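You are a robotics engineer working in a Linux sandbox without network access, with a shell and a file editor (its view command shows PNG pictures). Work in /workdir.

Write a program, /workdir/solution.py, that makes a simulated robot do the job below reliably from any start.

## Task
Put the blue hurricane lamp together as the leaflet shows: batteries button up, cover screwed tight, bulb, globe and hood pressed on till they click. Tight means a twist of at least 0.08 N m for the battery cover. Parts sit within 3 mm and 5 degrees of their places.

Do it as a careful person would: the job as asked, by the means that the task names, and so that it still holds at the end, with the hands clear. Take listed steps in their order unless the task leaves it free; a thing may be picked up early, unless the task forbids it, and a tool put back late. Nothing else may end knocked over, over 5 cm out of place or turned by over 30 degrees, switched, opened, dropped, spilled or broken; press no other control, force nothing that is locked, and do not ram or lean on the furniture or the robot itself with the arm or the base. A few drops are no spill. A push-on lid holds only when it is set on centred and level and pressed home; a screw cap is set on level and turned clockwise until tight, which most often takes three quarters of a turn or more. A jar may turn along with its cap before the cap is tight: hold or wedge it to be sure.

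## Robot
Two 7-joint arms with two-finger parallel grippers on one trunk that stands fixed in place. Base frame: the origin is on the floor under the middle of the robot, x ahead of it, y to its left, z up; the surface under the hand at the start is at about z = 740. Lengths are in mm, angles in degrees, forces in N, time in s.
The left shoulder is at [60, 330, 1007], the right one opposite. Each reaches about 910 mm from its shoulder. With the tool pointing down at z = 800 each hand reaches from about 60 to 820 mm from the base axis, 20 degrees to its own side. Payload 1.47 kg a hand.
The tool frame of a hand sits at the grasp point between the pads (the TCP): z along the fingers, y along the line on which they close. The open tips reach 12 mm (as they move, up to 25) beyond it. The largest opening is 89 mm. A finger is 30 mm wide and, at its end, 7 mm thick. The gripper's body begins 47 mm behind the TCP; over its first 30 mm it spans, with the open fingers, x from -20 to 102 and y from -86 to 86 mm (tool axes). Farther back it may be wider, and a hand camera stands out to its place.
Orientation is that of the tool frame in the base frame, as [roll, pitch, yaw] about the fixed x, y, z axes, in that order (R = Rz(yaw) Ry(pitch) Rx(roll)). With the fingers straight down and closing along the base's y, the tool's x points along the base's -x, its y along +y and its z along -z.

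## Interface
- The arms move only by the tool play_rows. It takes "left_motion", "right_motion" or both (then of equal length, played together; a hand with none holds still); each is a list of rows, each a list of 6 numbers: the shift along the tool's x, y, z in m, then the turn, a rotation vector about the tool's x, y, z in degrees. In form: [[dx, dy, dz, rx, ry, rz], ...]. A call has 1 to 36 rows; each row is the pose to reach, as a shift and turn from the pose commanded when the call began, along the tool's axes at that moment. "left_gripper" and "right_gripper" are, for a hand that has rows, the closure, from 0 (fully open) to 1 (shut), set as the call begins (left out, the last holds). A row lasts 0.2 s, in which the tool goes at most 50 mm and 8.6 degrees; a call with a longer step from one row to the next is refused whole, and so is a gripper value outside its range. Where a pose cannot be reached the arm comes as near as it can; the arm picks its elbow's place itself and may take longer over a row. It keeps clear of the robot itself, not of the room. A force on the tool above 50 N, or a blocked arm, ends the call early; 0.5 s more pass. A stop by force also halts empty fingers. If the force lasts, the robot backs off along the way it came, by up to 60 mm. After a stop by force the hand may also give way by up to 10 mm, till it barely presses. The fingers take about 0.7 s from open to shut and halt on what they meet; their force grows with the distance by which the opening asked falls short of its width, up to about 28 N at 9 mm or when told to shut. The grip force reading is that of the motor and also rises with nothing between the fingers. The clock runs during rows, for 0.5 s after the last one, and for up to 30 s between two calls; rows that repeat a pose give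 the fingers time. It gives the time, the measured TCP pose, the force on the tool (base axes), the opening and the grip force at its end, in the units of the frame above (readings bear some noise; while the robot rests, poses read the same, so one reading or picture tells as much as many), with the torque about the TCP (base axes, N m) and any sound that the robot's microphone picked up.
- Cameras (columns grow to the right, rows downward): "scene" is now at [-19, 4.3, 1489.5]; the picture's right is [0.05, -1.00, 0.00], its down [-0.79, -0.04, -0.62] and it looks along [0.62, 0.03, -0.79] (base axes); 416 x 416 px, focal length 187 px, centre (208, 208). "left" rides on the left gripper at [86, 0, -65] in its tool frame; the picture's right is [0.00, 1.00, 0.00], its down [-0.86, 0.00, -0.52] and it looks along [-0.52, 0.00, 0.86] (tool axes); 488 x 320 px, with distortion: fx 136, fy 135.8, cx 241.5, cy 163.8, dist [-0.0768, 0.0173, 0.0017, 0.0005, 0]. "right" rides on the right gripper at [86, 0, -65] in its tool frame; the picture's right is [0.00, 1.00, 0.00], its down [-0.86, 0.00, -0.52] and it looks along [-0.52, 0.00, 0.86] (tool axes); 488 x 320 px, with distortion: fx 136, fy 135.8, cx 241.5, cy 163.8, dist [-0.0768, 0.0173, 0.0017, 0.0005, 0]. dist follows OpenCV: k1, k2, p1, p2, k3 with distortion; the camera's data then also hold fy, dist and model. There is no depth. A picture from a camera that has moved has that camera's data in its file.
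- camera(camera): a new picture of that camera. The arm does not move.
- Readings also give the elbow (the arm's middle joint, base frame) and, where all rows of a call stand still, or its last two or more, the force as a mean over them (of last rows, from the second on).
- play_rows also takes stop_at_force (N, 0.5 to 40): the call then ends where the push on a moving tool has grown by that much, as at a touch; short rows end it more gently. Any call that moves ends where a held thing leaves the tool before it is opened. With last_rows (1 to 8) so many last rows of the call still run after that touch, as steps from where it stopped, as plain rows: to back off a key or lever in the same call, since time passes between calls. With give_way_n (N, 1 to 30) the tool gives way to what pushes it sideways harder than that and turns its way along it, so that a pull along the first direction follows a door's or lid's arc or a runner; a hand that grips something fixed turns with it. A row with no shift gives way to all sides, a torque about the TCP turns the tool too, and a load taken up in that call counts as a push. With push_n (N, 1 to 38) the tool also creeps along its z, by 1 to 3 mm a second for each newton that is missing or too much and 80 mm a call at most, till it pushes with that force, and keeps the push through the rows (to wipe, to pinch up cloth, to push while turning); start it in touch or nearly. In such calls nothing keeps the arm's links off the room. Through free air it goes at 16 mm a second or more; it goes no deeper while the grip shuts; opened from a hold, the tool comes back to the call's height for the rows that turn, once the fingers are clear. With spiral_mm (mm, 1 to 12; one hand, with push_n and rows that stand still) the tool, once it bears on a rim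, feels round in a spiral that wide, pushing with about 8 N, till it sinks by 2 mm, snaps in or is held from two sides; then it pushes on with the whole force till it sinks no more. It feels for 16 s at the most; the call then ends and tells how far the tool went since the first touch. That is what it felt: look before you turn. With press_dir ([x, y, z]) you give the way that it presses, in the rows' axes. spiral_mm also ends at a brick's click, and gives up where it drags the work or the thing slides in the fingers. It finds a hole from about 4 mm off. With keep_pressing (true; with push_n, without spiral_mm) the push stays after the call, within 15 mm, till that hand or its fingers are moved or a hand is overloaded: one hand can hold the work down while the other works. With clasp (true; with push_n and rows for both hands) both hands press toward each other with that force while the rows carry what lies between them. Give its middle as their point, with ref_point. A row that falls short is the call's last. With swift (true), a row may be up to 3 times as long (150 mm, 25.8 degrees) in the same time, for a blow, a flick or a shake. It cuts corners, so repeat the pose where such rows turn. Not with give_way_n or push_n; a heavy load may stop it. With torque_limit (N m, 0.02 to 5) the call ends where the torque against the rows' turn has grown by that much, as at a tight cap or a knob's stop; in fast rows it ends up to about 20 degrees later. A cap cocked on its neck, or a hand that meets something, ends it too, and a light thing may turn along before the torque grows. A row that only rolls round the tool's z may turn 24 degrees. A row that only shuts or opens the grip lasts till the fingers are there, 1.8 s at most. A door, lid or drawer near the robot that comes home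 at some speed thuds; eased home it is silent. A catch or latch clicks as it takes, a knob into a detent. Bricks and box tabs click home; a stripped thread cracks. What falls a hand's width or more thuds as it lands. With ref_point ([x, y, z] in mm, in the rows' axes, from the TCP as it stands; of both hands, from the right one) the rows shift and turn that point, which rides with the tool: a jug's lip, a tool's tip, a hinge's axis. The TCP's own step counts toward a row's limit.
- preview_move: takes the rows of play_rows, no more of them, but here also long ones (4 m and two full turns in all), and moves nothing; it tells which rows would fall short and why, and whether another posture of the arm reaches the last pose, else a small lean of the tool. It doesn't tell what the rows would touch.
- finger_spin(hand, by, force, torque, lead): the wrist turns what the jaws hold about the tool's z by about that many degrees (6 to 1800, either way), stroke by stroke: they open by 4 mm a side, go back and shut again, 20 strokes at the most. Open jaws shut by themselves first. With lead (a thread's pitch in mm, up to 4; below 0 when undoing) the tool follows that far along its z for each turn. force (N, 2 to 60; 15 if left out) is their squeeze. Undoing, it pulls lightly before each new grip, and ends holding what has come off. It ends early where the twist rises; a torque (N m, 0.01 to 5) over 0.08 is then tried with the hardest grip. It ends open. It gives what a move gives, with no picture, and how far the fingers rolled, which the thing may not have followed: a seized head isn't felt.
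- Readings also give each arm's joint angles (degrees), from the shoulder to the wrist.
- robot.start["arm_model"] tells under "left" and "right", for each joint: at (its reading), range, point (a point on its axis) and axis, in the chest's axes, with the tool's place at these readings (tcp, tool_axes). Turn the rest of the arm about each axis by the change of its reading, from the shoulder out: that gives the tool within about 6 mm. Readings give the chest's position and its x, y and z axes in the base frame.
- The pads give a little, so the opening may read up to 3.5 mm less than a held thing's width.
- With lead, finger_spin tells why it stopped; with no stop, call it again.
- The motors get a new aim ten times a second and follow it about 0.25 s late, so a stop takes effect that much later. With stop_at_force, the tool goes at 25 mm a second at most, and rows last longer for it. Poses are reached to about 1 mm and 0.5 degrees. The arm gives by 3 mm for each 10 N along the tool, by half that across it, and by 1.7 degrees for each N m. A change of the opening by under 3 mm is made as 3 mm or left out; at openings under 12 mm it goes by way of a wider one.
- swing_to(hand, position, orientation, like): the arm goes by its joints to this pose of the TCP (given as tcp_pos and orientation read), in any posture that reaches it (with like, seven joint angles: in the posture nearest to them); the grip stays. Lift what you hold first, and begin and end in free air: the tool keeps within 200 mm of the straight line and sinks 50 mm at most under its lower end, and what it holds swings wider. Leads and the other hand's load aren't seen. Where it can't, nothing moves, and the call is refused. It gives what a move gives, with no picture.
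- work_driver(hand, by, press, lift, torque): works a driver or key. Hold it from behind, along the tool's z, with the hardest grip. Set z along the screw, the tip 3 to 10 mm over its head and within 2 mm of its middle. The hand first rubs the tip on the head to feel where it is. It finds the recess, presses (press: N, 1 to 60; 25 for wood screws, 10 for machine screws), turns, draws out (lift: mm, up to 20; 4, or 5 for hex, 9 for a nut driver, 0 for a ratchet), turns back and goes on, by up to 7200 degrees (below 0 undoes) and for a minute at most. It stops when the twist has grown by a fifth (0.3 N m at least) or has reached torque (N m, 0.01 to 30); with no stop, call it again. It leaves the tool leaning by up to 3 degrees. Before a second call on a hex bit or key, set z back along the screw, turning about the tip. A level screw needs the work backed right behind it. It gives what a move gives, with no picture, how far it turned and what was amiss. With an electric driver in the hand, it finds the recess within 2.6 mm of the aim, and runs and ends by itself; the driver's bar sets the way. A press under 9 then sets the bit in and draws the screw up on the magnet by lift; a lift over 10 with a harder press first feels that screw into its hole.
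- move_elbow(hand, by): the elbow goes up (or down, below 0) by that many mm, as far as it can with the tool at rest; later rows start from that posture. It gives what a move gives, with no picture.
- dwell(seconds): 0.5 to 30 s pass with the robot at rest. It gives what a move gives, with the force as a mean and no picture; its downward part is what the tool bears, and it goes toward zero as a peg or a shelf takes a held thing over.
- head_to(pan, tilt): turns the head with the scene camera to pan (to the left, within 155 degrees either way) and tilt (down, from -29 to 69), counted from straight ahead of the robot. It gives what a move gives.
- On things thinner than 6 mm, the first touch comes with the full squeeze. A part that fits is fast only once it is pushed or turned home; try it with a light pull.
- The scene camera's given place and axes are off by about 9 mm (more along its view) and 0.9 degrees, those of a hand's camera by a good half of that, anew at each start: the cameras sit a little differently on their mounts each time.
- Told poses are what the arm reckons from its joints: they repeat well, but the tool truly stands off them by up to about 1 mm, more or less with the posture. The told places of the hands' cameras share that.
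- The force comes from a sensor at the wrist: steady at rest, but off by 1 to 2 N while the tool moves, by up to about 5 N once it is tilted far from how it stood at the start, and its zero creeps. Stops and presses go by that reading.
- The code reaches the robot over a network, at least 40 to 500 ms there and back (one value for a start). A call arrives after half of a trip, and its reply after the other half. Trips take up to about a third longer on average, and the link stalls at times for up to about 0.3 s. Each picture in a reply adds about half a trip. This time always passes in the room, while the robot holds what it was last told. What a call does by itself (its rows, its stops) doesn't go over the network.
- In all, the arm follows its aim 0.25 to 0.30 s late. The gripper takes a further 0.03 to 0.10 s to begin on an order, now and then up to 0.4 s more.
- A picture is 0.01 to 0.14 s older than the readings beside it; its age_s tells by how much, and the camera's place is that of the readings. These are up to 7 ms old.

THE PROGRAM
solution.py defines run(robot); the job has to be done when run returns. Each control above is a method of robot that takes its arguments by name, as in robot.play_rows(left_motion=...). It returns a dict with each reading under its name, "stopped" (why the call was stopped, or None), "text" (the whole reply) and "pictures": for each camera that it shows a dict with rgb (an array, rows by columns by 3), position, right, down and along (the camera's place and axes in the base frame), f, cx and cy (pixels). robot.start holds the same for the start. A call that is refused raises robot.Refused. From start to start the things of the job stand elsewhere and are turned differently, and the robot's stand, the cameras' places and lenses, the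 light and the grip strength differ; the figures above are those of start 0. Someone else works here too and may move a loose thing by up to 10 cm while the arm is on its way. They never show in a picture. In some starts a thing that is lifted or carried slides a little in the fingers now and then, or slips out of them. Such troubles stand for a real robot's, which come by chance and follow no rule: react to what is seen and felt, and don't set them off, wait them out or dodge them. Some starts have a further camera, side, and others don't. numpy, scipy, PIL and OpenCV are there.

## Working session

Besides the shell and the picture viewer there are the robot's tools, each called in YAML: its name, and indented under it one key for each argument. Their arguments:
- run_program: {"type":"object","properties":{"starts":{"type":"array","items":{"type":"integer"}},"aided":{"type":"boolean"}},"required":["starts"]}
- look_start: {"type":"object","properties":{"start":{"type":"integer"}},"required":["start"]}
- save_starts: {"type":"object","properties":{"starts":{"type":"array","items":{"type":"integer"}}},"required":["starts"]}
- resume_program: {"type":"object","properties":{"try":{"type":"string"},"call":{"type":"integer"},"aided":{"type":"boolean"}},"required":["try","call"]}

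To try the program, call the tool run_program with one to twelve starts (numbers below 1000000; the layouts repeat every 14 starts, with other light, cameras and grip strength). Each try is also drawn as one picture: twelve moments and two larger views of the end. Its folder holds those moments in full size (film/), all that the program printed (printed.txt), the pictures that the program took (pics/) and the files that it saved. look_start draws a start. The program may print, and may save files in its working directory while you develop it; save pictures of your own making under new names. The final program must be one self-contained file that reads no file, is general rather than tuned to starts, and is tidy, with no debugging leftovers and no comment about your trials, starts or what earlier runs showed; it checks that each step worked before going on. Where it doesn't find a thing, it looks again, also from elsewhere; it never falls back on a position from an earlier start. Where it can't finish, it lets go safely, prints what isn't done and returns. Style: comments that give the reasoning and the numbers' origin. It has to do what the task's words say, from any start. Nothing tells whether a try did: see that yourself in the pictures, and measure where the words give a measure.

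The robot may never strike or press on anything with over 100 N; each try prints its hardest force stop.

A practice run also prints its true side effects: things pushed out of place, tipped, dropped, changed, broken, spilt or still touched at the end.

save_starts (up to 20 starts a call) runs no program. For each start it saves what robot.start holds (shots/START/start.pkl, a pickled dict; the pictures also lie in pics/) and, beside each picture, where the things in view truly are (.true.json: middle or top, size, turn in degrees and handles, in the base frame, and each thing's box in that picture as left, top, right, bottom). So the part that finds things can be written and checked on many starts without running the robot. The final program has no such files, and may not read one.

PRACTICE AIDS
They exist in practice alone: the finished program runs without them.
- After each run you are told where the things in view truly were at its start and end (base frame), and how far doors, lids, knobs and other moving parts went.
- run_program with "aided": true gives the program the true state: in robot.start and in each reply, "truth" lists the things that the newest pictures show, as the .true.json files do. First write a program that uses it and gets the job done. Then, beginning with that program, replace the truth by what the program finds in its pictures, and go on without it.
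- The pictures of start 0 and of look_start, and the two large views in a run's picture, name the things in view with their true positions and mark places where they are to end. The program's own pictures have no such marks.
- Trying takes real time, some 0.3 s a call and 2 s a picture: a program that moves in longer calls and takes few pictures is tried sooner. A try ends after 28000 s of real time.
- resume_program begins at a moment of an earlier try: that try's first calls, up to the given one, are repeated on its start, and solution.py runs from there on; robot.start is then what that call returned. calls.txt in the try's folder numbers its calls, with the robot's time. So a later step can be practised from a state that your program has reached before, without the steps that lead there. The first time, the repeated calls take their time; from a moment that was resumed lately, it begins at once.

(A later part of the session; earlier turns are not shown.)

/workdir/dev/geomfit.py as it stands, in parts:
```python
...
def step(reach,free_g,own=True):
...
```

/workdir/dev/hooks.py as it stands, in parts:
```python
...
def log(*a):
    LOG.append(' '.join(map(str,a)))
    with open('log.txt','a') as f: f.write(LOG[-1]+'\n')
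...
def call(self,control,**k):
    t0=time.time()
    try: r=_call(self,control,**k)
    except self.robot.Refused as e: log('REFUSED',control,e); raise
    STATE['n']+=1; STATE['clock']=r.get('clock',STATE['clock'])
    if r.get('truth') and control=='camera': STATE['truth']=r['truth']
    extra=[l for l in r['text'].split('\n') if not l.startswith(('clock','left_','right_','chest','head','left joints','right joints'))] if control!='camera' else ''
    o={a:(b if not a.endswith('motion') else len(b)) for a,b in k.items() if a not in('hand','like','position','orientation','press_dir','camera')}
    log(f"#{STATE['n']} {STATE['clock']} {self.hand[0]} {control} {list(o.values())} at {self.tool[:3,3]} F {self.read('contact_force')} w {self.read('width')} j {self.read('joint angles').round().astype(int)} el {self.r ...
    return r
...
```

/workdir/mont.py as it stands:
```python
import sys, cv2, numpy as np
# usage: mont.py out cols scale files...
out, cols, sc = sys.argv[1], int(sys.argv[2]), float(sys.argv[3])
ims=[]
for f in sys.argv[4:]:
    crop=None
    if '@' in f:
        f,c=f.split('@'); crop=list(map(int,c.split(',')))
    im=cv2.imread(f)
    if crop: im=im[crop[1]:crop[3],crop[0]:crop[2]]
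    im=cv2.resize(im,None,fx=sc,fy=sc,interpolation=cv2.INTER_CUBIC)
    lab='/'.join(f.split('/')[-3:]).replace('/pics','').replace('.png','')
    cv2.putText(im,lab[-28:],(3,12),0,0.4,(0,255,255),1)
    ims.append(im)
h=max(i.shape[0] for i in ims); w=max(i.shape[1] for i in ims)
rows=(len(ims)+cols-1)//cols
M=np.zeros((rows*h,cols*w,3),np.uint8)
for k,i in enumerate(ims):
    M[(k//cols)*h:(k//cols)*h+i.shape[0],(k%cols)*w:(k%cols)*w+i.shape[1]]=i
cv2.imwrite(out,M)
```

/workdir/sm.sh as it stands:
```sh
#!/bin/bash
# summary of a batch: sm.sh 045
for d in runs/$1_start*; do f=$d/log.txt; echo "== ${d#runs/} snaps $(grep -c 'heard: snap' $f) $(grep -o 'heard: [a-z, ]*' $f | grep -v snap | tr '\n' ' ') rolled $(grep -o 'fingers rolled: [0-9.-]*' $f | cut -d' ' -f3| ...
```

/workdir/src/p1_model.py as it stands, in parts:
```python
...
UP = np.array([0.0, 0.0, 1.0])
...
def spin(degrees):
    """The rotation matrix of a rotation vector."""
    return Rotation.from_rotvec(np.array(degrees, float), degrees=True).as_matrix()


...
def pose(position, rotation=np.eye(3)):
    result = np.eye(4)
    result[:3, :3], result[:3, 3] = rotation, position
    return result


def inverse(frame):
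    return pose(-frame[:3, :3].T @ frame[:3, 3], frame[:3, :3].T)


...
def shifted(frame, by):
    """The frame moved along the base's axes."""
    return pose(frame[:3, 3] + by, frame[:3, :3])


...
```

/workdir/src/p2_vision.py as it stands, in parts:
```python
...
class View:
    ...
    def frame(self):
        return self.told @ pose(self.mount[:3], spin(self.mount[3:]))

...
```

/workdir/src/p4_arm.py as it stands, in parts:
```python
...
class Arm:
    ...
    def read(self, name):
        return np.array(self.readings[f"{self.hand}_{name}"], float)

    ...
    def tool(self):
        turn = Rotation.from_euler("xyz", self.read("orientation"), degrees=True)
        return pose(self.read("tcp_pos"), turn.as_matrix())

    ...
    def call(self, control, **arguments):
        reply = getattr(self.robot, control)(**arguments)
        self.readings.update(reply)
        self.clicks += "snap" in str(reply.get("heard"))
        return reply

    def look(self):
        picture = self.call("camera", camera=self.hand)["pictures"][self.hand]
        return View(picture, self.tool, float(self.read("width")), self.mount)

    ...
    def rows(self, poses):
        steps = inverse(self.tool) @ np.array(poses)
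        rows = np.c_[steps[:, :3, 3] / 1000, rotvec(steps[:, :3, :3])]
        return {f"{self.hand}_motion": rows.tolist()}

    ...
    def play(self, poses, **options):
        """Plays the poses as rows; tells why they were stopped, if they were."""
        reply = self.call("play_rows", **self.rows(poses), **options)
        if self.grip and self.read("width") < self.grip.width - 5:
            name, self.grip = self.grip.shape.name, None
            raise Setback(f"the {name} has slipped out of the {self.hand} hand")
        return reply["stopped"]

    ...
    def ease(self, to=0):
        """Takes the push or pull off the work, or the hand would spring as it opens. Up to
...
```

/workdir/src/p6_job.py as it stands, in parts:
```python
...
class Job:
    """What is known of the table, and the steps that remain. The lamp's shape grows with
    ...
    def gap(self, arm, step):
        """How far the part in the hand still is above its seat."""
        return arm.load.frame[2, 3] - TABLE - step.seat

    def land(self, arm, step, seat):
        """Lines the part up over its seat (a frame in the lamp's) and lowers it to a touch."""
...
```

run_program:
  starts: [20012,20013,20014,20015,20016,20017,20018,20019,20020,20021,20022,20023]
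  aided: false

```text
start 20012: the program ran to its end; ended at 739 s after 354 calls; force stops 0; side effects: none; picture: runs/046_start20012/film.png
truly, at the start (base frame, mm): lamp base middle [512.0, 67.0, 760.0], turned -127.0 degrees; yellow battery middle [502.0, 263.0, 770.0], turned 163.0 degrees; yellow battery middle [634.0, 71.0, 770.0], turned 42.0 degrees; yellow battery middle [711.0, 259.0, 770.0], turned 58.0 degrees; battery cover middle [572.0, -114.0, 773.0], turned 25.0 degrees; lamp bulb middle [821.0, 338.0, 751.0], turned -9.0 degrees; lamp globe middle [729.0, 134.0, 769.0], turned 40.0 degrees; lamp hood middle [777.0, -90.0, 763.0], turned 11.0 degrees; bulb holder middle [780.0, 40.0, 748.0], turned -90.0 degrees
truly, at the end (base frame, mm): lamp base middle [513.0, 67.0, 760.0], turned -134.0 degrees; yellow battery middle [530.0, 52.0, 777.0], turned 133.0 degrees; yellow battery middle [492.0, 61.0, 777.0], turned 110.0 degrees; yellow battery middle [518.0, 88.0, 777.0], turned -46.0 degrees; battery cover middle [513.0, 67.0, 803.0], turned 41.0 degrees; lamp bulb middle [513.0, 67.0, 850.0], turned -31.0 degrees; lamp globe middle [513.0, 67.0, 856.0], turned 144.0 degrees; lamp hood middle [513.0, 67.0, 914.0], turned 31.0 degrees
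[62] Setback: the battery has slipped out of the left hand.
[108] Setback: the battery has slipped out of the left hand.
[354] The lamp is put together.
354 calls, clock 738.5, real 402s

start 20013: the program ran to its end; ended at 455 s after 218 calls; force stops 0; side effects: none; picture: runs/046_start20013/film.png
truly, at the start (base frame, mm): lamp base middle [392.0, 124.0, 760.0], turned 100.0 degrees; yellow battery middle [667.0, 170.0, 770.0], turned -51.0 degrees; yellow battery middle [596.0, 53.0, 770.0], turned 1.0 degrees; yellow battery middle [390.0, 244.0, 770.0], turned 104.0 degrees; battery cover middle [458.0, -24.0, 773.0], turned -145.0 degrees; lamp bulb middle [715.0, -160.0, 751.0], turned -41.0 degrees; lamp globe middle [662.0, 326.0, 769.0], turned -165.0 degrees; lamp hood middle [622.0, -57.0, 763.0], turned 25.0 degrees; driftwood stick middle [590.0, 505.0, 747.0], turned 1.0 degrees; driftwood stick middle [600.0, 565.0, 747.0], turned -2.0 degrees; driftwood stick middle [620.0, 625.0, 747.0], turned -2.0 degrees
truly, at the end (base frame, mm): lamp base middle [390.0, 125.0, 760.0], turned 89.0 degrees; yellow battery middle [401.0, 144.0, 777.0], turned -142.0 degrees; yellow battery middle [400.0, 106.0, 777.0], turned -17.0 degrees; yellow battery middle [368.0, 126.0, 777.0], turned 43.0 degrees; battery cover middle [390.0, 125.0, 803.0], turned -148.0 degrees; lamp bulb middle [390.0, 125.0, 850.0], turned -56.0 degrees; lamp globe middle [390.0, 125.0, 856.0], turned 32.0 degrees; lamp hood middle [390.0, 125.0, 914.0], turned 40.0 degrees; driftwood stick middle [590.0, 505.0, 747.0], turned 1.0 degrees; driftwood stick middle [600.0, 565.0, 747.0], turned -2.0 degrees; driftwood stick middle [620.0, 625.0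, 747.0], turned -2.0 degrees
[218] The lamp is put together.
218 calls, clock 454.6, real 262s

start 20014: the program ran to its end; ended at 481 s after 257 calls; force stops 0; side effects: none; picture: runs/046_start20014/film.png
truly, at the start (base frame, mm): lamp base middle [562.0, 77.0, 760.0], turned -18.0 degrees; yellow battery middle [408.0, 273.0, 770.0], turned 144.0 degrees; yellow battery middle [598.0, 328.0, 770.0], turned 155.0 degrees; yellow battery middle [614.0, 202.0, 770.0], turned 41.0 degrees; battery cover middle [430.0, -75.0, 773.0], turned -37.0 degrees; lamp bulb middle [762.0, -113.0, 751.0], turned -31.0 degrees; lamp globe middle [415.0, 155.0, 769.0], turned 134.0 degrees; lamp hood middle [622.0, -88.0, 763.0], turned 2.0 degrees; bulb holder middle [680.0, 40.0, 748.0], turned -90.0 degrees
truly, at the end (base frame, mm): lamp base middle [562.0, 80.0, 760.0], turned -30.0 degrees; battery cover middle [562.0, 80.0, 803.0], turned -19.0 degrees; lamp globe middle [562.0, 80.0, 856.0], turned -80.0 degrees; lamp hood middle [562.0, 80.0, 914.0], turned 11.0 degrees; driftwood stick middle [590.0, 505.0, 747.0], turned 1.0 degrees; driftwood stick middle [600.0, 565.0, 747.0], turned -2.0 degrees; driftwood stick middle [620.0, 625.0, 747.0], turned -2.0 degrees
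[257] The lamp is put together.
257 calls, clock 481.4, real 284s

start 20015: the program ran to its end; ended at 572 s after 267 calls; force stops 0; side effects: none; picture: runs/046_start20015/film.png
truly, at the start (base frame, mm): lamp base middle [557.0, 128.0, 760.0], turned 35.0 degrees; yellow battery middle [387.0, 139.0, 770.0], turned 5.0 degrees; yellow battery middle [578.0, 260.0, 770.0], turned 104.0 degrees; yellow battery middle [466.0, 317.0, 770.0], turned -146.0 degrees; battery cover middle [409.0, -51.0, 773.0], turned -26.0 degrees; lamp bulb middle [546.0, -48.0, 751.0], turned -9.0 degrees; lamp globe middle [727.0, 249.0, 769.0], turned -27.0 degrees; lamp hood middle [719.0, -89.0, 763.0], turned 179.0 degrees; bulb holder middle [680.0, 40.0, 748.0], turned -90.0 degrees
truly, at the end (base frame, mm): lamp base middle [557.0, 128.0, 760.0], turned 33.0 degrees; yellow battery middle [547.0, 108.0, 777.0], turned 9.0 degrees; yellow battery middle [545.0, 146.0, 777.0], turned 63.0 degrees; yellow battery middle [578.0, 130.0, 777.0], turned -145.0 degrees; battery cover middle [557.0, 128.0, 803.0], turned -35.0 degrees; lamp bulb middle [557.0, 128.0, 850.0], turned 79.0 degrees; lamp globe middle [557.0, 128.0, 856.0], turned -160.0 degrees; lamp hood middle [557.0, 128.0, 914.0], turned -159.0 degrees; driftwood stick middle [590.0, 505.0, 747.0], turned 1.0 degrees; driftwood stick middle [600.0, 565.0, 747.0], turned -2.0 degrees; driftwood stick middle [620.0, 625.0, 747.0], turned -2.0 degrees
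[104] Setback: the cover is no longer where it was.
[267] The lamp is put together.
267 calls, clock 572.0, real 314s

start 20016: the program ran to its end; ended at 732 s after 362 calls; force stops 0; side effects: none; picture: runs/046_start20016/film.png
truly, at the start (base frame, mm): lamp base middle [580.0, 66.0, 760.0], turned 83.0 degrees; yellow battery middle [453.0, 61.0, 770.0], turned 54.0 degrees; yellow battery middle [473.0, 208.0, 770.0], turned 161.0 degrees; yellow battery middle [557.0, 217.0, 770.0], turned 2.0 degrees; battery cover middle [441.0, -100.0, 773.0], turned -134.0 degrees; lamp bulb middle [689.0, -47.0, 751.0], turned -81.0 degrees; lamp globe middle [676.0, 239.0, 782.0], turned -28.0 degrees; lamp hood middle [637.0, -135.0, 763.0], turned -27.0 degrees
truly, at the end (base frame, mm): lamp base middle [576.0, 67.0, 760.0], turned 80.0 degrees; yellow battery middle [583.0, 47.0, 777.0], turned 14.0 degrees; yellow battery middle [590.0, 83.0, 777.0], turned -134.0 degrees; yellow battery middle [554.0, 71.0, 777.0], turned 7.0 degrees; battery cover middle [576.0, 67.0, 803.0], turned -111.0 degrees; lamp bulb middle [576.0, 67.0, 850.0], turned -135.0 degrees; lamp globe middle [576.0, 67.0, 856.0], turned -15.0 degrees; lamp hood middle [576.0, 67.0, 914.0], turned -5.0 degrees; driftwood stick middle [590.0, 505.0, 747.0], turned 1.0 degrees; driftwood stick middle [600.0, 565.0, 747.0], turned -2.0 degrees; driftwood stick middle [620.0, 625.0, 747.0], turned -2.0 degrees
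[156] Setback: the globe is no longer where it was.
[229] The globe has not gone home.
[257] The globe has not gone home.
[257] Setback: the globe won't go home.
[362] The lamp is put together.
362 calls, clock 732.0, real 404s

start 20017: the program ran to its end; ended at 653 s after 285 calls; force stops 0; side effects: none; picture: runs/046_start20017/film.png
truly, at the start (base frame, mm): lamp base middle [509.0, 51.0, 760.0], turned -25.0 degrees; yellow battery middle [717.0, 118.0, 770.0], turned 12.0 degrees; yellow battery middle [543.0, 248.0, 770.0], turned 82.0 degrees; yellow battery middle [642.0, 116.0, 770.0], turned -155.0 degrees; battery cover middle [491.0, -123.0, 773.0], turned 51.0 degrees; lamp bulb middle [785.0, 118.0, 751.0], turned -138.0 degrees; lamp globe middle [647.0, 270.0, 769.0], turned 35.0 degrees; lamp hood middle [701.0, -89.0, 763.0], turned 33.0 degrees; driftwood stick middle [640.0, 505.0, 747.0], turned 1.0 degrees; bulb holder middle [730.0, 40.0, 748.0], turned -90.0 degrees; driftwood stick middle [650.0, 565.0, 747.0], turned -2.0 degrees; driftwood stick middle [670.0, 625.0, 747.0], turned -2.0 degrees
truly, at the end (base frame, mm): lamp base middle [507.0, 53.0, 760.0], turned -30.0 degrees; battery cover middle [507.0, 53.0, 803.0], turned 52.0 degrees; lamp bulb middle [507.0, 53.0, 850.0], turned -32.0 degrees; lamp globe middle [507.0, 53.0, 856.0], turned -106.0 degrees; lamp hood middle [507.0, 53.0, 914.0], turned 62.0 degrees; driftwood stick middle [640.0, 505.0, 747.0], turned 1.0 degrees; driftwood stick middle [650.0, 565.0, 747.0], turned -2.0 degrees
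[134] Setback: the bulb has slipped out of the left hand.
[285] The lamp is put together.
285 calls, clock 652.9, real 339s

start 20018: the program ran to its end; ended at 482 s after 234 calls; force stops 0; side effects: none; picture: runs/046_start20018/film.png
truly, at the start (base frame, mm): lamp base middle [536.0, 85.0, 760.0], turned 109.0 degrees; yellow battery middle [565.0, 371.0, 770.0], turned 157.0 degrees; yellow battery middle [485.0, 270.0, 770.0], turned -41.0 degrees; yellow battery middle [583.0, 240.0, 770.0], turned -102.0 degrees; battery cover middle [565.0, -103.0, 773.0], turned 64.0 degrees; lamp bulb middle [742.0, 36.0, 751.0], turned -49.0 degrees; lamp globe middle [703.0, 250.0, 769.0], turned -33.0 degrees; lamp hood middle [707.0, -86.0, 763.0], turned 49.0 degrees; driftwood stick middle [590.0, 505.0, 747.0], turned 1.0 degrees; bulb holder middle [680.0, 40.0, 748.0], turned -90.0 degrees; driftwood stick middle [600.0, 565.0, 747.0], turned -2.0 degrees
truly, at the end (base frame, mm): lamp base middle [536.0, 88.0, 760.0], turned 102.0 degrees; battery cover middle [536.0, 88.0, 803.0], turned 52.0 degrees; lamp bulb middle [536.0, 88.0, 850.0], turned -90.0 degrees; lamp globe middle [536.0, 88.0, 856.0], turned -101.0 degrees; lamp hood middle [536.0, 88.0, 914.0], turned 72.0 degrees; driftwood stick middle [590.0, 505.0, 747.0], turned 1.0 degrees; driftwood stick middle [600.0, 565.0, 747.0], turned -2.0 degrees; driftwood stick middle [620.0, 625.0, 747.0], turned -2.0 degrees
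[234] The lamp is put together.
234 calls, clock 481.5, real 286s

start 20019: the program ran to its end; ended at 444 s after 242 calls; force stops 0; side effects: none; picture: runs/046_start20019/film.png
truly, at the start (base frame, mm): lamp base middle [556.0, 117.0, 760.0], turned 12.0 degrees; yellow battery middle [397.0, 104.0, 770.0], turned 157.0 degrees; yellow battery middle [751.0, 33.0, 770.0], turned -25.0 degrees; yellow battery middle [559.0, 233.0, 770.0], turned -14.0 degrees; battery cover middle [468.0, -105.0, 773.0], turned 106.0 degrees; lamp bulb middle [671.0, 220.0, 751.0], turned -85.0 degrees; lamp globe middle [707.0, 304.0, 769.0], turned -128.0 degrees; lamp hood middle [668.0, -124.0, 763.0], turned -47.0 degrees; bulb holder middle [680.0, 40.0, 748.0], turned -90.0 degrees
truly, at the end (base frame, mm): lamp base middle [556.0, 118.0, 760.0], turned 7.0 degrees; yellow battery middle [575.0, 110.0, 777.0], turned -22.0 degrees; battery cover middle [556.0, 118.0, 803.0], turned 133.0 degrees; lamp bulb middle [556.0, 118.0, 850.0], turned 64.0 degrees; lamp globe middle [556.0, 118.0, 856.0], turned 76.0 degrees; lamp hood middle [556.0, 118.0, 914.0], turned -18.0 degrees; driftwood stick middle [590.0, 505.0, 747.0], turned 1.0 degrees; driftwood stick middle [600.0, 565.0, 747.0], turned -2.0 degrees; driftwood stick middle [620.0, 625.0, 747.0], turned -2.0 degrees
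[242] The lamp is put together.
242 calls, clock 444.2, real 258s

start 20020: the program ran to its end; ended at 617 s after 312 calls; force stops 0; side effects: none; picture: runs/046_start20020/film.png
truly, at the start (base frame, mm): lamp base middle [535.0, 66.0, 760.0], turned -145.0 degrees; yellow battery middle [353.0, 275.0, 770.0], turned -63.0 degrees; yellow battery middle [627.0, 339.0, 770.0], turned -43.0 degrees; yellow battery middle [489.0, 260.0, 770.0], turned 31.0 degrees; battery cover middle [468.0, -112.0, 773.0], turned -151.0 degrees; lamp bulb middle [423.0, 132.0, 751.0], turned -55.0 degrees; lamp globe middle [590.0, 216.0, 769.0], turned 7.0 degrees; lamp hood middle [671.0, -108.0, 763.0], turned 119.0 degrees; bulb holder middle [680.0, 40.0, 748.0], turned -90.0 degrees; driftwood stick middle [590.0, 505.0, 747.0], turned 1.0 degrees; driftwood stick middle [600.0, 565.0, 747.0], turned -2.0 degrees
truly, at the end (base frame, mm): lamp base middle [534.0, 69.0, 760.0], turned -159.0 degrees; battery cover middle [534.0, 69.0, 803.0], turned -139.0 degrees; lamp bulb middle [534.0, 69.0, 850.0], turned 148.0 degrees; lamp globe middle [534.0, 69.0, 856.0], turned 79.0 degrees; lamp hood middle [534.0, 69.0, 914.0], turned 138.0 degrees; driftwood stick middle [590.0, 505.0, 747.0], turned 1.0 degrees; driftwood stick middle [600.0, 565.0, 747.0], turned -2.0 degrees; driftwood stick middle [620.0, 625.0, 747.0], turned -2.0 degrees
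[35] Setback: the battery is no longer where it was.
[134] Setback: the battery has slipped out of the right hand.
[312] The lamp is put together.
312 calls, clock 616.8, real 338s

start 20021: the program ran to its end; ended at 512 s after 265 calls; force stops 0; side effects: none; picture: runs/046_start20021/film.png
truly, at the start (base frame, mm): lamp base middle [514.0, 150.0, 760.0], turned 21.0 degrees; yellow battery middle [802.0, 117.0, 770.0], turned -146.0 degrees; yellow battery middle [665.0, 203.0, 770.0], turned -34.0 degrees; yellow battery middle [594.0, 280.0, 770.0], turned 163.0 degrees; battery cover middle [483.0, -11.0, 773.0], turned -134.0 degrees; lamp bulb middle [781.0, -133.0, 751.0], turned -3.0 degrees; lamp globe middle [646.0, 60.0, 769.0], turned -14.0 degrees; lamp hood middle [628.0, -76.0, 763.0], turned -107.0 degrees; driftwood stick middle [640.0, 505.0, 747.0], turned 1.0 degrees; bulb holder middle [730.0, 40.0, 748.0], turned -90.0 degrees; driftwood stick middle [650.0, 565.0, 747.0], turned -2.0 degrees
truly, at the end (base frame, mm): lamp base middle [513.0, 154.0, 760.0], turned 21.0 degrees; battery cover middle [513.0, 154.0, 803.0], turned -114.0 degrees; lamp bulb middle [513.0, 154.0, 850.0], turned -85.0 degrees; lamp globe middle [513.0, 154.0, 856.0], turned 56.0 degrees; lamp hood middle [513.0, 154.0, 914.0], turned -98.0 degrees; driftwood stick middle [640.0, 505.0, 747.0], turned 1.0 degrees; driftwood stick middle [650.0, 565.0, 747.0], turned -2.0 degrees
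[212] The globe has not gone home.
[265] The lamp is put together.
265 calls, clock 512.3, real 294s

start 20022: the program ran to its end; ended at 449 s after 220 calls; force stops 0; side effects: none; picture: runs/046_start20022/film.png
truly, at the start (base frame, mm): lamp base middle [732.0, 268.0, 760.0], turned -138.0 degrees; yellow battery middle [558.0, 273.0, 770.0], turned 153.0 degrees; yellow battery middle [707.0, 416.0, 770.0], turned -104.0 degrees; yellow battery middle [415.0, 274.0, 770.0], turned 11.0 degrees; battery cover middle [629.0, 103.0, 773.0], turned 10.0 degrees; lamp bulb middle [516.0, 201.0, 751.0], turned -100.0 degrees; lamp globe middle [501.0, 86.0, 769.0], turned -48.0 degrees; lamp hood middle [747.0, 4.0, 763.0], turned -174.0 degrees
truly, at the end (base frame, mm): lamp base middle [734.0, 268.0, 760.0], turned -148.0 degrees; battery cover middle [734.0, 268.0, 803.0], turned -3.0 degrees; lamp globe middle [734.0, 268.0, 856.0], turned 173.0 degrees; lamp hood middle [734.0, 268.0, 914.0], turned -148.0 degrees; driftwood stick middle [640.0, 605.0, 747.0], turned 1.0 degrees
[220] The lamp is put together.
220 calls, clock 449.3, real 258s

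start 20023: the program ran to its end; ended at 524 s after 253 calls; force stops 0; side effects: none; picture: runs/046_start20023/film.png
truly, at the start (base frame, mm): lamp base middle [466.0, 452.0, 760.0], turned 160.0 degrees; yellow battery middle [607.0, 278.0, 770.0], turned 71.0 degrees; yellow battery middle [703.0, 52.0, 770.0], turned 14.0 degrees; yellow battery middle [419.0, 251.0, 770.0], turned 47.0 degrees; battery cover middle [524.0, 139.0, 773.0], turned -159.0 degrees; lamp bulb middle [793.0, 33.0, 751.0], turned 40.0 degrees; lamp globe middle [742.0, 250.0, 769.0], turned -21.0 degrees; lamp hood middle [606.0, -32.0, 763.0], turned -60.0 degrees; bulb holder middle [730.0, 140.0, 748.0], turned -90.0 degrees
truly, at the end (base frame, mm): lamp base middle [467.0, 455.0, 760.0], turned 148.0 degrees; battery cover middle [467.0, 455.0, 803.0], turned -113.0 degrees; lamp globe middle [467.0, 455.0, 856.0], turned 140.0 degrees; lamp hood middle [467.0, 455.0, 914.0], turned 11.0 degrees; driftwood stick middle [640.0, 605.0, 747.0], turned 1.0 degrees
[253] The lamp is put together.
253 calls, clock 524.4, real 283s
```

```bash
cd /workdir; ./sm.sh 046; f=runs/046_start20016/log.txt; a=$(grep -n "CHOOSE globe" $f | sed -n 2p | cut -d: -f1); sed -n "$a,+85p" $f | sed 's/ j \[[^]]*\] el [0-9]*//; s/play_rows //; s/the commanded pose.*//; s/(.* hand): the force on the tool changed by as much as was asked//' | grep -v "camera\|preview" | cut -c1-230
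```

```text
== 046_start20012 snaps 3  rolled 681.0  globe 6.4>-10.0|hood 11.7>1.4|
== 046_start20013 snaps 3  rolled 703.0  globe 7.1>0.2|
== 046_start20014 snaps 3  rolled 689.0  bulb 11.8>3.3|bulb 11.8>1.6|
== 046_start20015 snaps 3  rolled 731.0  bulb 12.6>2.1|bulb 12.6>0.6|hood 9.5>1.3|
== 046_start20016 snaps 3  rolled 686.0  globe 6.7>-1.8 FAIL|globe 14.6>-11.6 FAIL|hood 12.0>1.2|
== 046_start20017 snaps 3  rolled 669.0  bulb 10.3>0.4|bulb 10.3>-1.3|
== 046_start20018 snaps 3  rolled 715.0  
== 046_start20019 snaps 3  rolled 687.0  bulb 9.6>-0.0|bulb 9.6>-2.3|
== 046_start20020 snaps 3  rolled 690.0  battery 31.3>-0.1|bulb 12.3>2.1|bulb 12.3>0.2|
== 046_start20021 snaps 3  rolled 681.0  globe 11.5>19.9 FAIL|
== 046_start20022 snaps 3  rolled 713.0  globe 5.5>-1.1|
== 046_start20023 snaps 3  rolled 733.0  
CHOOSE globe left grip 5 cost 0.2+0.2 pick [708.5 328.6 817. ] tw -34 put [576.3  67.9 890.6] tw -11 0.2s
#193 419.6 l [1, 0.1216216216216216] at [ 380.1  479.9 1090.1] F [0.2 0.  0.3] w 77.9 
#194 424.2 l [19] at [708.1 328.7 864.1] F [ 0.4  0.  -0.2] w 77.9 
  sight globe moved [-1.3 -1.2 -0. ] -1.4 agree 0.72  mount [ 7.5 -1.5 -4.5]
#196 425.9 l [2] at [706.4 327.6 865.5] F [ 0.4 -0.1 -0.2] w 77.9 
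#197 428.6 l [10, 5] at [707.5 326.9 816.9] F [ 0.6 -0.1 -0.2] w 77.9 
#198 430.5 l [1, 1.0] at [707.6 327.1 817. ] F [ 0.5 -0.3  0.1] w 58.1 
#199 432.0 l [3] at [707.8 327.6 857.4] F [ 0.4 -0.1 -0.7] w 58.1 
  held globe moved [-0.4  0.1  3.4] [-0.1  0.9 -0. ] agree 0.72  TRUEHELD 
#202 436.5 l [15] at [576.1  66.6 975.7] F [ 0.4  0.  -0.7] w 57.8 
  sight base moved [1.  0.7 0. ] 0.0 agree 0.79  mount [ 7.5 -1.5 -4.5]
  held globe moved [0.5 0.2 1.1] [-0.2 -0.7 -0.1] agree 0.68  TRUEHELD 
#204 438.3 l [2] at [575.9  66.3 976.8] F [ 0.6 -0.1 -0.7] w 57.8 
#205 441.7 l [13, 5] at [575.6  66.8 912.2] F [ 0.5  0.1 -0.6] w 57.8 
  sight base moved [-0.6 -0.3  0. ] -0.0 agree 0.83  mount [ 7.5 -1.5 -4.5]
  held globe moved [ 1.1  0.  -0.8] [0.1 0.6 0. ] agree 0.60  TRUEHELD 
#207 443.6 l [2] at [574.7  67.3 908.7] F [ 0.5 -0.1 -0.6] w 57.8 
#208 444.7 l [2] at [574.8  67.4 908.8] F [ 0.5 -0.1 -0.7] w 57.8 
#209 446.9 l [14, 4] at [574.8  67.4 900.5] F [ 0.5 -0.1  0.1] w 57.8 ["stopped in row 7 ; 
#210 448.3 l [10, 4] at [574.8  67.3 900.5] F [0.4 0.1 0.6] w 57.8 ["stopped in row 3 ; 
#211 465.7 l [12, 8, 5] at [580.7  67.6 897.4] F [3.2 0.3 6.3] w 56.8 ['the left tool went since the first touch: [5.9, 0.7, -3.2]']
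#212 468.9 l [12, 24] at [582.6  66.4 896.3] F [-2.2  3.7 22.8] w 56.4 
#213 470.1 l [2] at [582.6  66.3 896.3] F [-2.3  3.6 22.8] w 56.4 
#214 471.0 l [1] at [581.7  67.  896.3] F [4.2 0.2 5.4] w 56.4 
#215 472.2 l [2] at [581.7  67.  896.3] F [3.9 0.1 5.4] w 56.4 
#216 473.2 l [1] at [581.   66.8 896.7] F [ 3.7 -0.6  1.5] w 56.4 
#217 474.5 l [2] at [581.   66.7 896.7] F [ 3.5 -0.5  1.4] w 56.4 
#218 477.6 l [12, 30] at [582.9  66.1 885.2] F [-1.9  3.5 24.1] w 56.1 
#219 478.9 l [2] at [582.9  66.1 885.2] F [-1.7  3.4 24. ] w 56.1 
#220 479.9 l [1] at [582.4  66.3 885.4] F [ 6.  -1.2  3.8] w 56.1 
#221 481.1 l [2] at [582.2  66.3 885.3] F [ 6.4 -1.5  3.4] w 56.1 
#222 482.1 l [1] at [582.2  66.3 885.3] F [ 5.7 -2.2  1.2] w 56.1 
#223 483.3 l [2] at [582.1  66.3 885.3] F [ 5.4 -2.1  1.2] w 56.1 
#224 484.3 l [1] at [580.3  65.8 886.1] F [ 4.4 -2.  -1.1] w 56.1 
#225 485.7 l [2] at [580.2  65.8 886.1] F [ 4.3 -2.6 -0.9] w 56.1 
#226 486.7 l [1] at [578.5  67.8 888.4] F [ 0.6 -0.2 -0.9] w 56.1 
#227 487.9 l [2] at [579.6  67.4 889. ] F [ 0.4 -0.1 -0.8] w 56.1 
#228 488.9 l [1] at [579.4  67.5 892.2] F [ 0.3 -0.1 -0.8] w 56.1 
#229 490.1 l [2] at [579.4  67.6 891.9] F [ 0.4 -0.1 -0.8] w 56.1 
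FASTEN globe gap 6.7 -> -1.8 False
PRINT The globe has not gone home.
#230 492.1 l [6] at [574.3  66.3 975.3] F [ 0.6  0.1 -0.8] w 56.1 
  sight base moved [-0.9  0.2  0. ] 0.1 agree 0.76  mount [ 7.5 -1.5 -4.5]
  held globe moved [0. 0. 0.] [0. 0. 0.] agree 0.14  TRUEHELD 
#232 493.9 l [2] at [574.9  67.3 975. ] F [ 0.5 -0.2 -0.8] w 56.1 
#233 497.2 l [13, 5] at [573.8  67.3 911.9] F [ 0.6 -0.1 -0.6] w 56.1 
  sight base moved [ 0.1  0.4 -0. ] 0.1 agree 0.77  mount [ 7.5 -1.5 -4.5]
  held globe moved [0. 0. 0.] [0. 0. 0.] agree 0.12  TRUEHELD 
#235 499.1 l [2] at [574.   66.9 909.4] F [ 0.6  0.  -0.7] w 56.1 
#236 500.3 l [2] at [574.   67.1 909.2] F [ 0.6  0.  -0.7] w 56.1 
#237 501.8 l [14, 4] at [574.1  67.  908.4] F [0.5 0.3 0. ] w 56.1 ["stopped in row 4 ; 
#238 503.2 l [14, 4] at [574.1  66.9 908.4] F [ 0.8  0.2 -0.1] w 56.1 ["stopped in row 3 ; 
#239 510.1 l [12, 8, 5] at [576.7  67.5 886.8] F [ 0.8 -0.1 -0.4] w 56.1 ['the left tool went since the first touch: [2.4, 0.9, -21.7]', 'stopped in row 12 (left hand): it sank and bears again, or is held from two sides; 
#240 513.3 l [12, 24] at [580.5  66.8 884.8] F [-3.3  4.3 22.9] w 56.1 
#241 514.5 l [2] at [580.5  66.8 884.8] F [-3.3  4.2 22.7] w 56.1 
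#242 515.5 l [1] at [579.6  66.8 885.3] F [ 3.8 -0.1  4.4] w 56.1 
#243 516.7 l [2] at [579.4  66.8 885.3] F [ 4.2 -0.1  4.6] w 56.1 
#244 517.7 l [1] at [578.4  67.1 885.5] F [ 3.8 -0.7  1.5] w 56.1 
#245 518.9 l [2] at [578.4  67.1 885.5] F [ 3.8 -0.6  1.5] w 56.1 
#246 522.0 l [12, 30] at [581.2  66.2 875.9] F [-5.1  5.3 26.6] w 56.1 
#247 523.2 l [2] at [581.3  66.2 875.7] F [-4.8  5.  26.4] w 56.1 
#248 524.4 l [2] at [579.9  66.7 875.8] F [ 4.7 -1.2  3.4] w 56.1 
#249 525.6 l [2] at [579.9  66.7 875.8] F [ 4.6 -1.   3.5] w 56.1 
#250 526.6 l [1] at [579.8  66.7 875.8] F [ 6.1 -1.6  0.2] w 56.1 
#251 527.9 l [2] at [579.7  66.8 875.8] F [ 5.9 -1.5  0.4] w 56.1 
#252 528.8 l [1] at [578.4  67.2 876.6] F [ 5.3 -1.7 -2.3] w 56.1 
#253 530.0 l [2] at [578.4  67.2 876.5] F [ 5.1 -1.5 -2.2] w 56.1 
#254 531.0 l [1] at [578.6  67.3 879.1] F [ 4.6 -0.2 -2.8] w 56.1 
#255 532.3 l [2] at [578.6  67.3 879.2] F [ 4.3 -0.2 -2.4] w 56.1 
#256 533.3 l [1] at [578.3  67.3 882.1] F [ 4.5 -0.6 -2.7] w 56.1 
#257 534.5 l [2] at [578.3  67.3 882.1] F [ 3.9 -0.3 -2.5] w 56.1 
FASTEN globe gap 14.6 -> -11.6 False
PRINT The globe has not gone home.
PRINT Setback: the globe won't go home.
#259 540.0 l [13] at [447.9  -9.7 896.9] F [ 0.4  0.1 -0.9] w 56.1 
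  held globe moved [0. 0. 0.] [0. 0. 0.] agree -0.04  TRUEHELD 
#261 541.6 l [2] at [450.2 -10.1 896.6] F [ 0.4  0.2 -0.8] w 56.1 
```

```bash
cd /workdir; cat > gl.sh <<'EOF'
#!/bin/bash
# gl.sh run part nbefore : lines before the first FASTEN of a part
grep -v "camera\|preview" runs/$1/log.txt | grep -m${4:-1} -B$3 "FASTEN $2" | sed 's/ j \[[^]]*\] el [0-9]*//; s/play_rows //; s/; the commanded pose.*//; s/(.* hand): the force on the tool changed by as much as was asked//; s/ mount .*//; s/TRUEHELD $//' | cut -c1-210
EOF
chmod +x gl.sh; ./gl.sh 046_start20012 globe 19; grep "CHOOSE globe" runs/046_start2001[2]/log.txt runs/046_start20021/log.txt; ./gl.sh 046_start20021 globe 32
```

```text
  sight base moved [-0.4  0.8 -0. ] 0.1 agree 0.72 
  held globe moved [-0.5  0.9 -1.2] [-0.8 -0.7 -0.9] agree 0.80  
#302 627.5 r [2] at [500.8  67.2 884.8] F [-0.4 -0.6 -1.4] w 57.2 
#303 628.7 r [2] at [500.9  67.2 884.8] F [-0.5 -0.7 -1.4] w 57.2 
#304 630.9 r [14, 4] at [500.9  67.2 876.8] F [-0.6 -0.6  0. ] w 57.2 ["stopped in row 7 
#305 632.2 r [10, 4] at [500.9  67.2 876.7] F [-0.4 -0.8 -0.2] w 57.2 ["stopped in row 3 
#306 649.4 r [12, 8, 5] at [512.5  69.4 873.8] F [-8.7 -2.4  7.3] w 56.4 ['the right tool went since the first touch: [11.4, 2.1, -2.7]']
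#307 652.5 r [12, 24] at [513.5  69.3 873.2] F [-12.5  -6.4  23.3] w 56.0 
#308 653.7 r [2] at [513.4  69.3 873.1] F [-12.5  -6.4  23.1] w 56.0 
#309 654.7 r [1] at [513.3  68.8 873.4] F [-6.2 -0.5  1.7] w 56.0 
#310 655.8 r [2] at [513.4  68.8 873.4] F [-5.9 -0.5  1.6] w 56.0 
#311 656.8 r [1] at [513.5  68.8 873.4] F [-4.7  0.5 -0.5] w 56.0 
#312 658.0 r [2] at [513.5  68.8 873.4] F [-4.9  0.4 -0.5] w 56.0 
#313 661.1 r [12, 30] at [514.   69.  859.2] F [-14.7  -8.4  28.6] w 56.0 ['heard: snap']
#314 662.3 r [2] at [514.   69.  859.2] F [-14.4  -8.3  28.9] w 56.0 
#315 663.4 r [2] at [515.5  69.1 860. ] F [-4.2 -0.3  2.5] w 56.0 
#316 664.6 r [2] at [515.6  69.  860. ] F [-3.7  0.3  1.8] w 56.0 
#317 665.5 r [1] at [515.9  68.7 860.1] F [-2.1  1.5 -1.2] w 56.0 
#318 666.7 r [2] at [516.   68.6 860.1] F [-2.2  1.1 -1.2] w 56.0 
FASTEN globe gap 6.4 -> -10.0 True
runs/046_start20012/log.txt:CHOOSE globe left grip 11 cost 0.3+2.3 pick [726.7 133.2 777.7] tw -35 put [625.3 -24.8 782. ] tw -32 2.7s
runs/046_start20012/log.txt:CHOOSE globe right grip 1 cost 1.0+1.1 pick [631.  -40.4 778.5] tw -66 put [501.7  66.7 870.7] tw -47 0.2s
runs/046_start20021/log.txt:CHOOSE globe left grip 0 cost 2.4+1.1 pick [649.6  73.5 778.9] tw -96 put [517.4 158.5 870.7] tw 60 0.2s
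#182 362.1 l [2] at [649.5  72.7 838.8] F [-0.6 -0.7  0.2] w 78.3 
#183 365.1 l [12, 5] at [648.7  72.7 779.2] F [-0.4 -0.7  0.4] w 78.3 
#184 366.9 l [1, 1.0] at [648.2  73.1 778.8] F [-0.4 -1.   0.3] w 58.0 
#185 368.1 l [3] at [648.   73.  818.2] F [-0.5 -0.9 -0.2] w 58.0 
  held globe moved [ 0.1  0.3 -0.6] [-0.1  0.   0.1] agree 0.82  
#188 375.3 l [31] at [517.2 158.1 960.3] F [-0.6 -0.8 -0.3] w 58.0 
#189 376.3 l [2] at [517.2 157.9 952. ] F [-0.7 -0.9 -0.2] w 58.0 
  sight base moved [4.3 1.7 0. ] 0.2 agree 0.86 
  held globe moved [ 1.5 -0.3 -3.7] [ 0.3 -0.7 -0.3] agree 0.53  
#191 377.7 l [2] at [518.8 155.8 951.7] F [-0.6 -0.8 -0.2] w 58.0 
#192 380.9 l [13, 5] at [519.7 156.4 888.1] F [-0.5 -0.6 -0.5] w 58.0 
  sight base moved [-1.2 -0.4 -0. ] -2.8 agree 0.66 
  held globe moved [-2.5  0.1 -0.1] [-0.  -3.4  0. ] agree 0.56  
#194 382.4 l [2] at [516.9 153.8 881.5] F [-0.7 -0.7 -0.3] w 58.0 
#195 383.5 l [2] at [517.  154.  881.6] F [-0.7 -0.9 -0.3] w 58.0 
#196 384.9 l [14, 4] at [517.1 154.3 879. ] F [-0.6 -0.9  0.5] w 58.0 ["stopped in row 4 
#197 386.2 l [12, 4] at [516.8 154.4 879. ] F [-0.6 -0.8  0.5] w 58.0 ["stopped in row 3 
#198 401.6 l [12, 8, 5] at [515.2 163.9 877. ] F [-0.9  2.7  7.7] w 58.0 ['the left tool went since the first touch: [-2.0, 9.4, -1.8]']
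#199 404.6 l [12, 24] at [515.9 164.  876.2] F [-5.   5.  24.3] w 58.0 
#200 405.6 l [2] at [516.  163.9 876.2] F [-4.8  4.8 24.2] w 58.0 
#201 406.4 l [1] at [514.1 162.4 880.1] F [-0.8 -0.7 -0.3] w 58.0 
#202 407.5 l [2] at [514.2 162.6 880. ] F [-0.6 -0.8 -0.6] w 58.0 
#203 410.5 l [12, 30] at [515.7 161.9 875.4] F [-8.2  2.3 29. ] w 58.4 
#204 411.5 l [2] at [515.8 161.9 875.4] F [-7.9  2.2 28.9] w 58.4 
#205 412.5 l [2] at [514.2 161.7 878.6] F [-0.5 -1.  -0.7] w 58.4 
#206 413.5 l [2] at [514.4 161.8 878.6] F [-0.6 -1.1 -0.6] w 58.4 
#207 414.3 l [1] at [514.3 161.9 882. ] F [-0.6 -0.9 -0.6] w 58.4 
#208 415.4 l [2] at [514.2 161.9 881.8] F [-0.6 -0.9 -0.7] w 58.4 
#209 416.2 l [1] at [514.1 162.1 884.8] F [-0.8 -1.  -0.6] w 58.4 
#210 417.2 l [2] at [514.1 162.1 884.6] F [-0.7 -1.  -0.5] w 58.0 
#211 418.0 l [1] at [514.1 161.9 887.6] F [-0.5 -1.  -0.5] w 58.0 
#212 419.0 l [2] at [514.1 161.8 887.4] F [-0.7 -0.9 -0.5] w 58.0 
FASTEN globe gap 11.5 -> 19.9 False
```

```bash
cd /workdir; python3 mont.py view/a.png 2 0.55 runs/046_start20016/fit_206.jpg runs/046_start20016/fit_231.jpg; for r in 037 038 039 040; do echo $r; grep "FASTEN" runs/${r}_start112/log.txt | tr '\n' '|' | cut -c1-900; echo; done; cat dev/f2.py dev/f2a.py dev/f3.py
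```

```text
037
FASTEN bulb gap 10.6 -> 0.3 True|FASTEN bulb gap 10.6 -> -1.8 True|FASTEN globe gap 6.7 -> 13.4 False|FASTEN globe gap 6.1 -> 13.0 False|FASTEN globe gap 1.9 -> 0.5 True|FASTEN hood gap 4.2 -> 1.0 True|

038
FASTEN bulb gap 10.6 -> -0.0 True|FASTEN bulb gap 10.6 -> -1.7 True|FASTEN globe gap 6.7 -> 6.3 False|FASTEN globe gap 6.7 -> 6.3 False|FASTEN globe gap 6.6 -> 6.7 False|FASTEN globe gap 6.6 -> 6.7 False|FASTEN globe gap 6.8 -> 6.5 False|FASTEN globe gap 6.8 -> 6.5 False|FASTEN globe gap 7.0 -> 1.6 True|FASTEN globe gap 7.0 -> -0.4 True|FASTEN hood gap 9.8 -> 3.2 True|FASTEN hood gap 9.8 -> 1.2 True|

039

040
FASTEN bulb gap 13.0 -> -0.5 True|FASTEN bulb gap 13.0 -> -2.2 True|FASTEN globe gap 6.6 -> -0.2 True|FASTEN hood gap 9.5 -> 1.5 True|

# fault: the lamp is believed OFF mm away from where it is when landing
_land=Job.land; RNG=np.random.default_rng(SEED)
def land(self,arm,step,seat):
    if step.shape is not COVER:
        a=RNG.uniform(0,360); off=spin(UP*a)@[OFF,0,0]; log('INJECT',off)
        seat=inverse(self.lamp.frame)@shifted(self.lamp.frame@seat,off)
    _land(self,arm,step,seat)
Job.land=land
OFF=2.5; SEED=2
def put_on(self,arm,step,frame):
    seat0=inverse(self.lamp.frame)@frame
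    for k in range(12):
        off=spin(UP*(k*60+30*(k>5)))@[2.5,0,0]
        seat=inverse(self.lamp.frame)@shifted(self.lamp.frame@seat0,off)
        self.land(arm,step,seat); g0=self.gap(arm,step); t0=arm.tool[:3,3]
        if k<6:
            arm.play([arm.tool]*12,push_n=8,press_dir=(-arm.tool[2,:3]).tolist(),spiral_mm=5); arm.ease()
            log('TRIAL spiral',off,f'{g0:.1f} -> {self.gap(arm,step):.1f}',arm.tool[:3,3]-t0)
        else:
            for it in range(6):
                if self.gap(arm,step)<4.2: break
                arm.rise(5); arm.play([arm.tool]*2); m0=arm.read('moment'); f0=arm.read('mean force'); ld=arm.load.frame[:3,3]-arm.tool[:3,3]
                arm.lower(shifted(arm.tool,-12*UP)); arm.rise(-4); arm.play([arm.tool]*2); m=(arm.read('moment')-m0)*1000; f=arm.read('mean force')-f0
                m=m-np.cross(ld,f); c=np.array([-m[1],m[0],0])/f[2]
                log('TRIAL  contact',c,f,f'gap {self.gap(arm,step):.1f}')
                arm.ease(); a=shifted(arm.tool,6*UP); arm.follow([a,shifted(a,-1.7*unit(c))]); arm.lower(shifted(arm.tool,-20*UP))
            log('TRIAL moment',off,f'{g0:.1f} -> {self.gap(arm,step):.1f}',arm.tool[:3,3]-t0)
    self.to_do=[]
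Job.put_on=put_on
```

View /workdir/view/a.png

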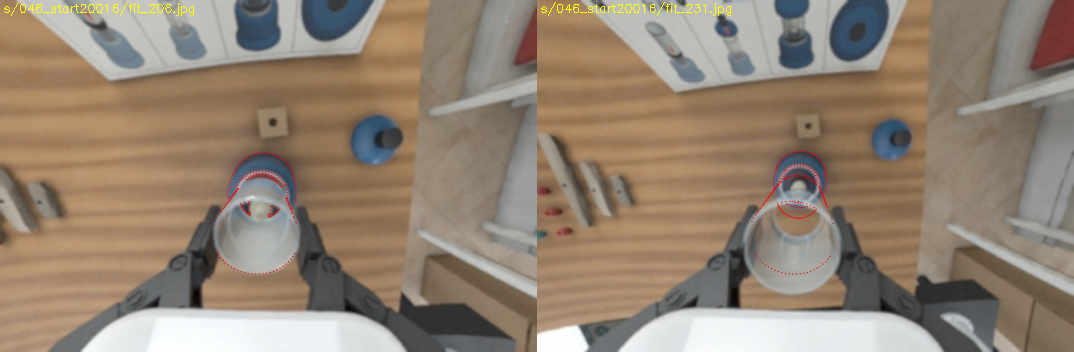

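```bash
cd /workdir; for f in runs/04[3-6]_start*/log.txt; do awk -v n=${f:5:14} '/since the first touch|\[12, 8, 5\]/{s=$0; sub(/.*el [0-9]+ /,"",s); gsub(/the (left|right) tool went since the first touch: /,"",s); gsub(/stopped in row 12 \((left|right) hand\): /,"",s); sub(/; the commanded.*/,"",s); sp=s} /FASTEN/{ if (sp!="") print n,$2,$4,$6,$7,substr(sp,1,130); sp=""}' $f; done
```

```text
044_start118/l globe 6.7 0.4 True ['[-0.2, 0.9, -5.1]', 'it sank and bears again, or is held from two sides
044_start119/l globe 6.6 -0.2 True ['[0.9, 2.6, -5.9]', 'it sank and bears again, or is held from two sides
045_start1000/ globe 5.8 -1.5 True ['[0.1, 1.8, -4.8]']
045_start1000/ hood 8.3 0.2 True ['[0.7, 0.4, -6.5]', 'it sank and bears again, or is held from two sides
045_start1001/ hood 7.8 1.3 True ['[-1.5, -5.2, 0.1]']
045_start1003/ globe 5.1 -0.2 True ['[-5.7, 0.2, -4.7]']
045_start1007/ globe 6.2 -0.4 True ['[0.6, 3.2, -5.1]', 'it sank and bears again, or is held from two sides
045_start1008/ hood 8.6 0.1 True ['[1.5, -1.2, -6.8]', 'it sank and bears again, or is held from two sides
045_start1009/ globe 6.2 -0.8 True ['[-1.6, -0.8, -5.7]', 'it sank and bears again, or is held from two sides
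045_start1009/ hood 7.4 -0.7 True ['[0.7, 0.8, -6.8]', 'it sank and bears again, or is held from two sides
045_start1011/ globe 5.8 -0.2 True ['[1.2, -1.5, -4.9]', 'it sank and bears again, or is held from two sides
046_start20012 globe 6.4 -10.0 True ['[11.4, 2.1, -2.7]']
046_start20012 hood 11.7 1.4 True ['[-1.0, -2.1, -7.4]', 'it sank and bears again, or is held from two sides
046_start20013 globe 7.1 0.2 True ['[-2.9, -0.1, -5.1]', 'it sank and bears again, or is held from two sides
046_start20015 hood 9.5 1.3 True ['[0.0, -3.1, -6.6]', 'it sank and bears again, or is held from two sides
046_start20016 globe 6.7 -1.8 False ['[5.9, 0.7, -3.2]']
046_start20016 globe 14.6 -11.6 False ['[2.4, 0.9, -21.7]', 'it sank and bears again, or is held from two sides
046_start20016 hood 12.0 1.2 True ['[-2.1, 0.0, -6.9]', 'it sank and bears again, or is held from two sides
046_start20021 globe 11.5 19.9 False ['[-2.0, 9.4, -1.8]']
046_start20021 globe 4.3 1.6 True ['[-0.2, 3.8, -0.4]']
046_start20022 globe 5.5 -1.1 True ['[2.7, -0.2, -4.6]']
```

```bash
cd /workdir; ls runs/046_start20012/state_* runs/046_start20016/state_* runs/046_start20021/state_* | tr '\n' ' '; grep -n -A1 "CHOOSE globe" runs/046_start20012/log.txt runs/046_start20016/log.txt runs/046_start20021/log.txt | cut -c1-90 | grep "#"
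cat > dev/f5.py <<'EOF'
def put_on(self,arm,step,frame):
    seat0=inverse(self.lamp.frame)@frame
    for force,k in TRIALS:
        off=spin(UP*k)@[OFF,0,0]
        seat=inverse(self.lamp.frame)@shifted(self.lamp.frame@seat0,off)
        self.land(arm,step,seat); g0=self.gap(arm,step); t0=arm.tool[:3,3]; c0=STATE['clock']
        r=arm.call('play_rows',**arm.rows([arm.tool]*12),push_n=force,press_dir=(-arm.tool[2,:3]).tolist(),spiral_mm=5)
        F=arm.read('contact_force'); t1=arm.tool[:3,3]; c1=STATE['clock']
        arm.ease(); arm.look(); tr={t['name']:t for t in STATE['truth']}
        a,b=tr.get('lamp '+step.shape.name),tr.get('lamp base') or tr.get('battery cover')
        d=np.array(a['centre'])-b['centre'] if a and b else None
        log('TRIAL',force,k,f'gap {g0:.1f} -> {self.gap(arm,step):.1f}','went',t1-t0,f'{c1-c0:.0f}s','F',F,'w',arm.read('width'),'true',d,a and a['centre'][2],a and a['tilt'],(r['stopped'] or '')[-45:])
    self.to_do=[]
Job.put_on=put_on
ERRANDS_PER_STEP=4
EOF
```

```text
runs/046_start20012/state_002.pkl runs/046_start20012/state_054.pkl runs/046_start20012/state_068.pkl runs/046_start20012/state_114.pkl runs/046_start20012/state_166.pkl runs/046_start20012/state_190.pkl runs/046_start20012/state_215.pkl runs/046_start20012/state_236.pkl runs/046_start20012/state_265.pkl runs/046_start20012/state_286.pkl runs/046_start20012/state_322.pkl runs/046_start20016/state_002.pkl runs/046_start20016/state_054.pkl runs/046_start20016/state_077.pkl runs/046_start20016/state_100.pkl runs/046_start20016/state_125.pkl runs/046_start20016/state_152.pkl runs/046_start20016/state_162.pkl runs/046_start20016/state_272.pkl runs/046_start20016/state_328.pkl runs/046_start20021/state_002.pkl runs/046_start20021/state_054.pkl runs/046_start20021/state_077.pkl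 runs/046_start20021/state_098.pkl runs/046_start20021/state_122.pkl runs/046_start20021/state_147.pkl runs/046_start20021/state_177.pkl runs/046_start20021/state_232.pkl runs/046_start20012/log.txt-345-#267 559.9 l play_rows [1, 0.1216216216216216] at [ 380.  
runs/046_start20012/log.txt-370-#288 600.4 r play_rows [1, 0.1216216216216216] at [ 379.9 
runs/046_start20016/log.txt-205-#154 337.1 l play_rows [1, 0.1216216216216216] at [ 380.4 
runs/046_start20016/log.txt-251-#193 419.6 l play_rows [1, 0.1216216216216216] at [ 380.1 
runs/046_start20016/log.txt-382-#303 631.6 l play_rows [1, 0.1216216216216216] at [ 380.  
runs/046_start20021/log.txt-234-#179 356.2 l play_rows [1, 0.1216216216216216] at [ 380.  
```

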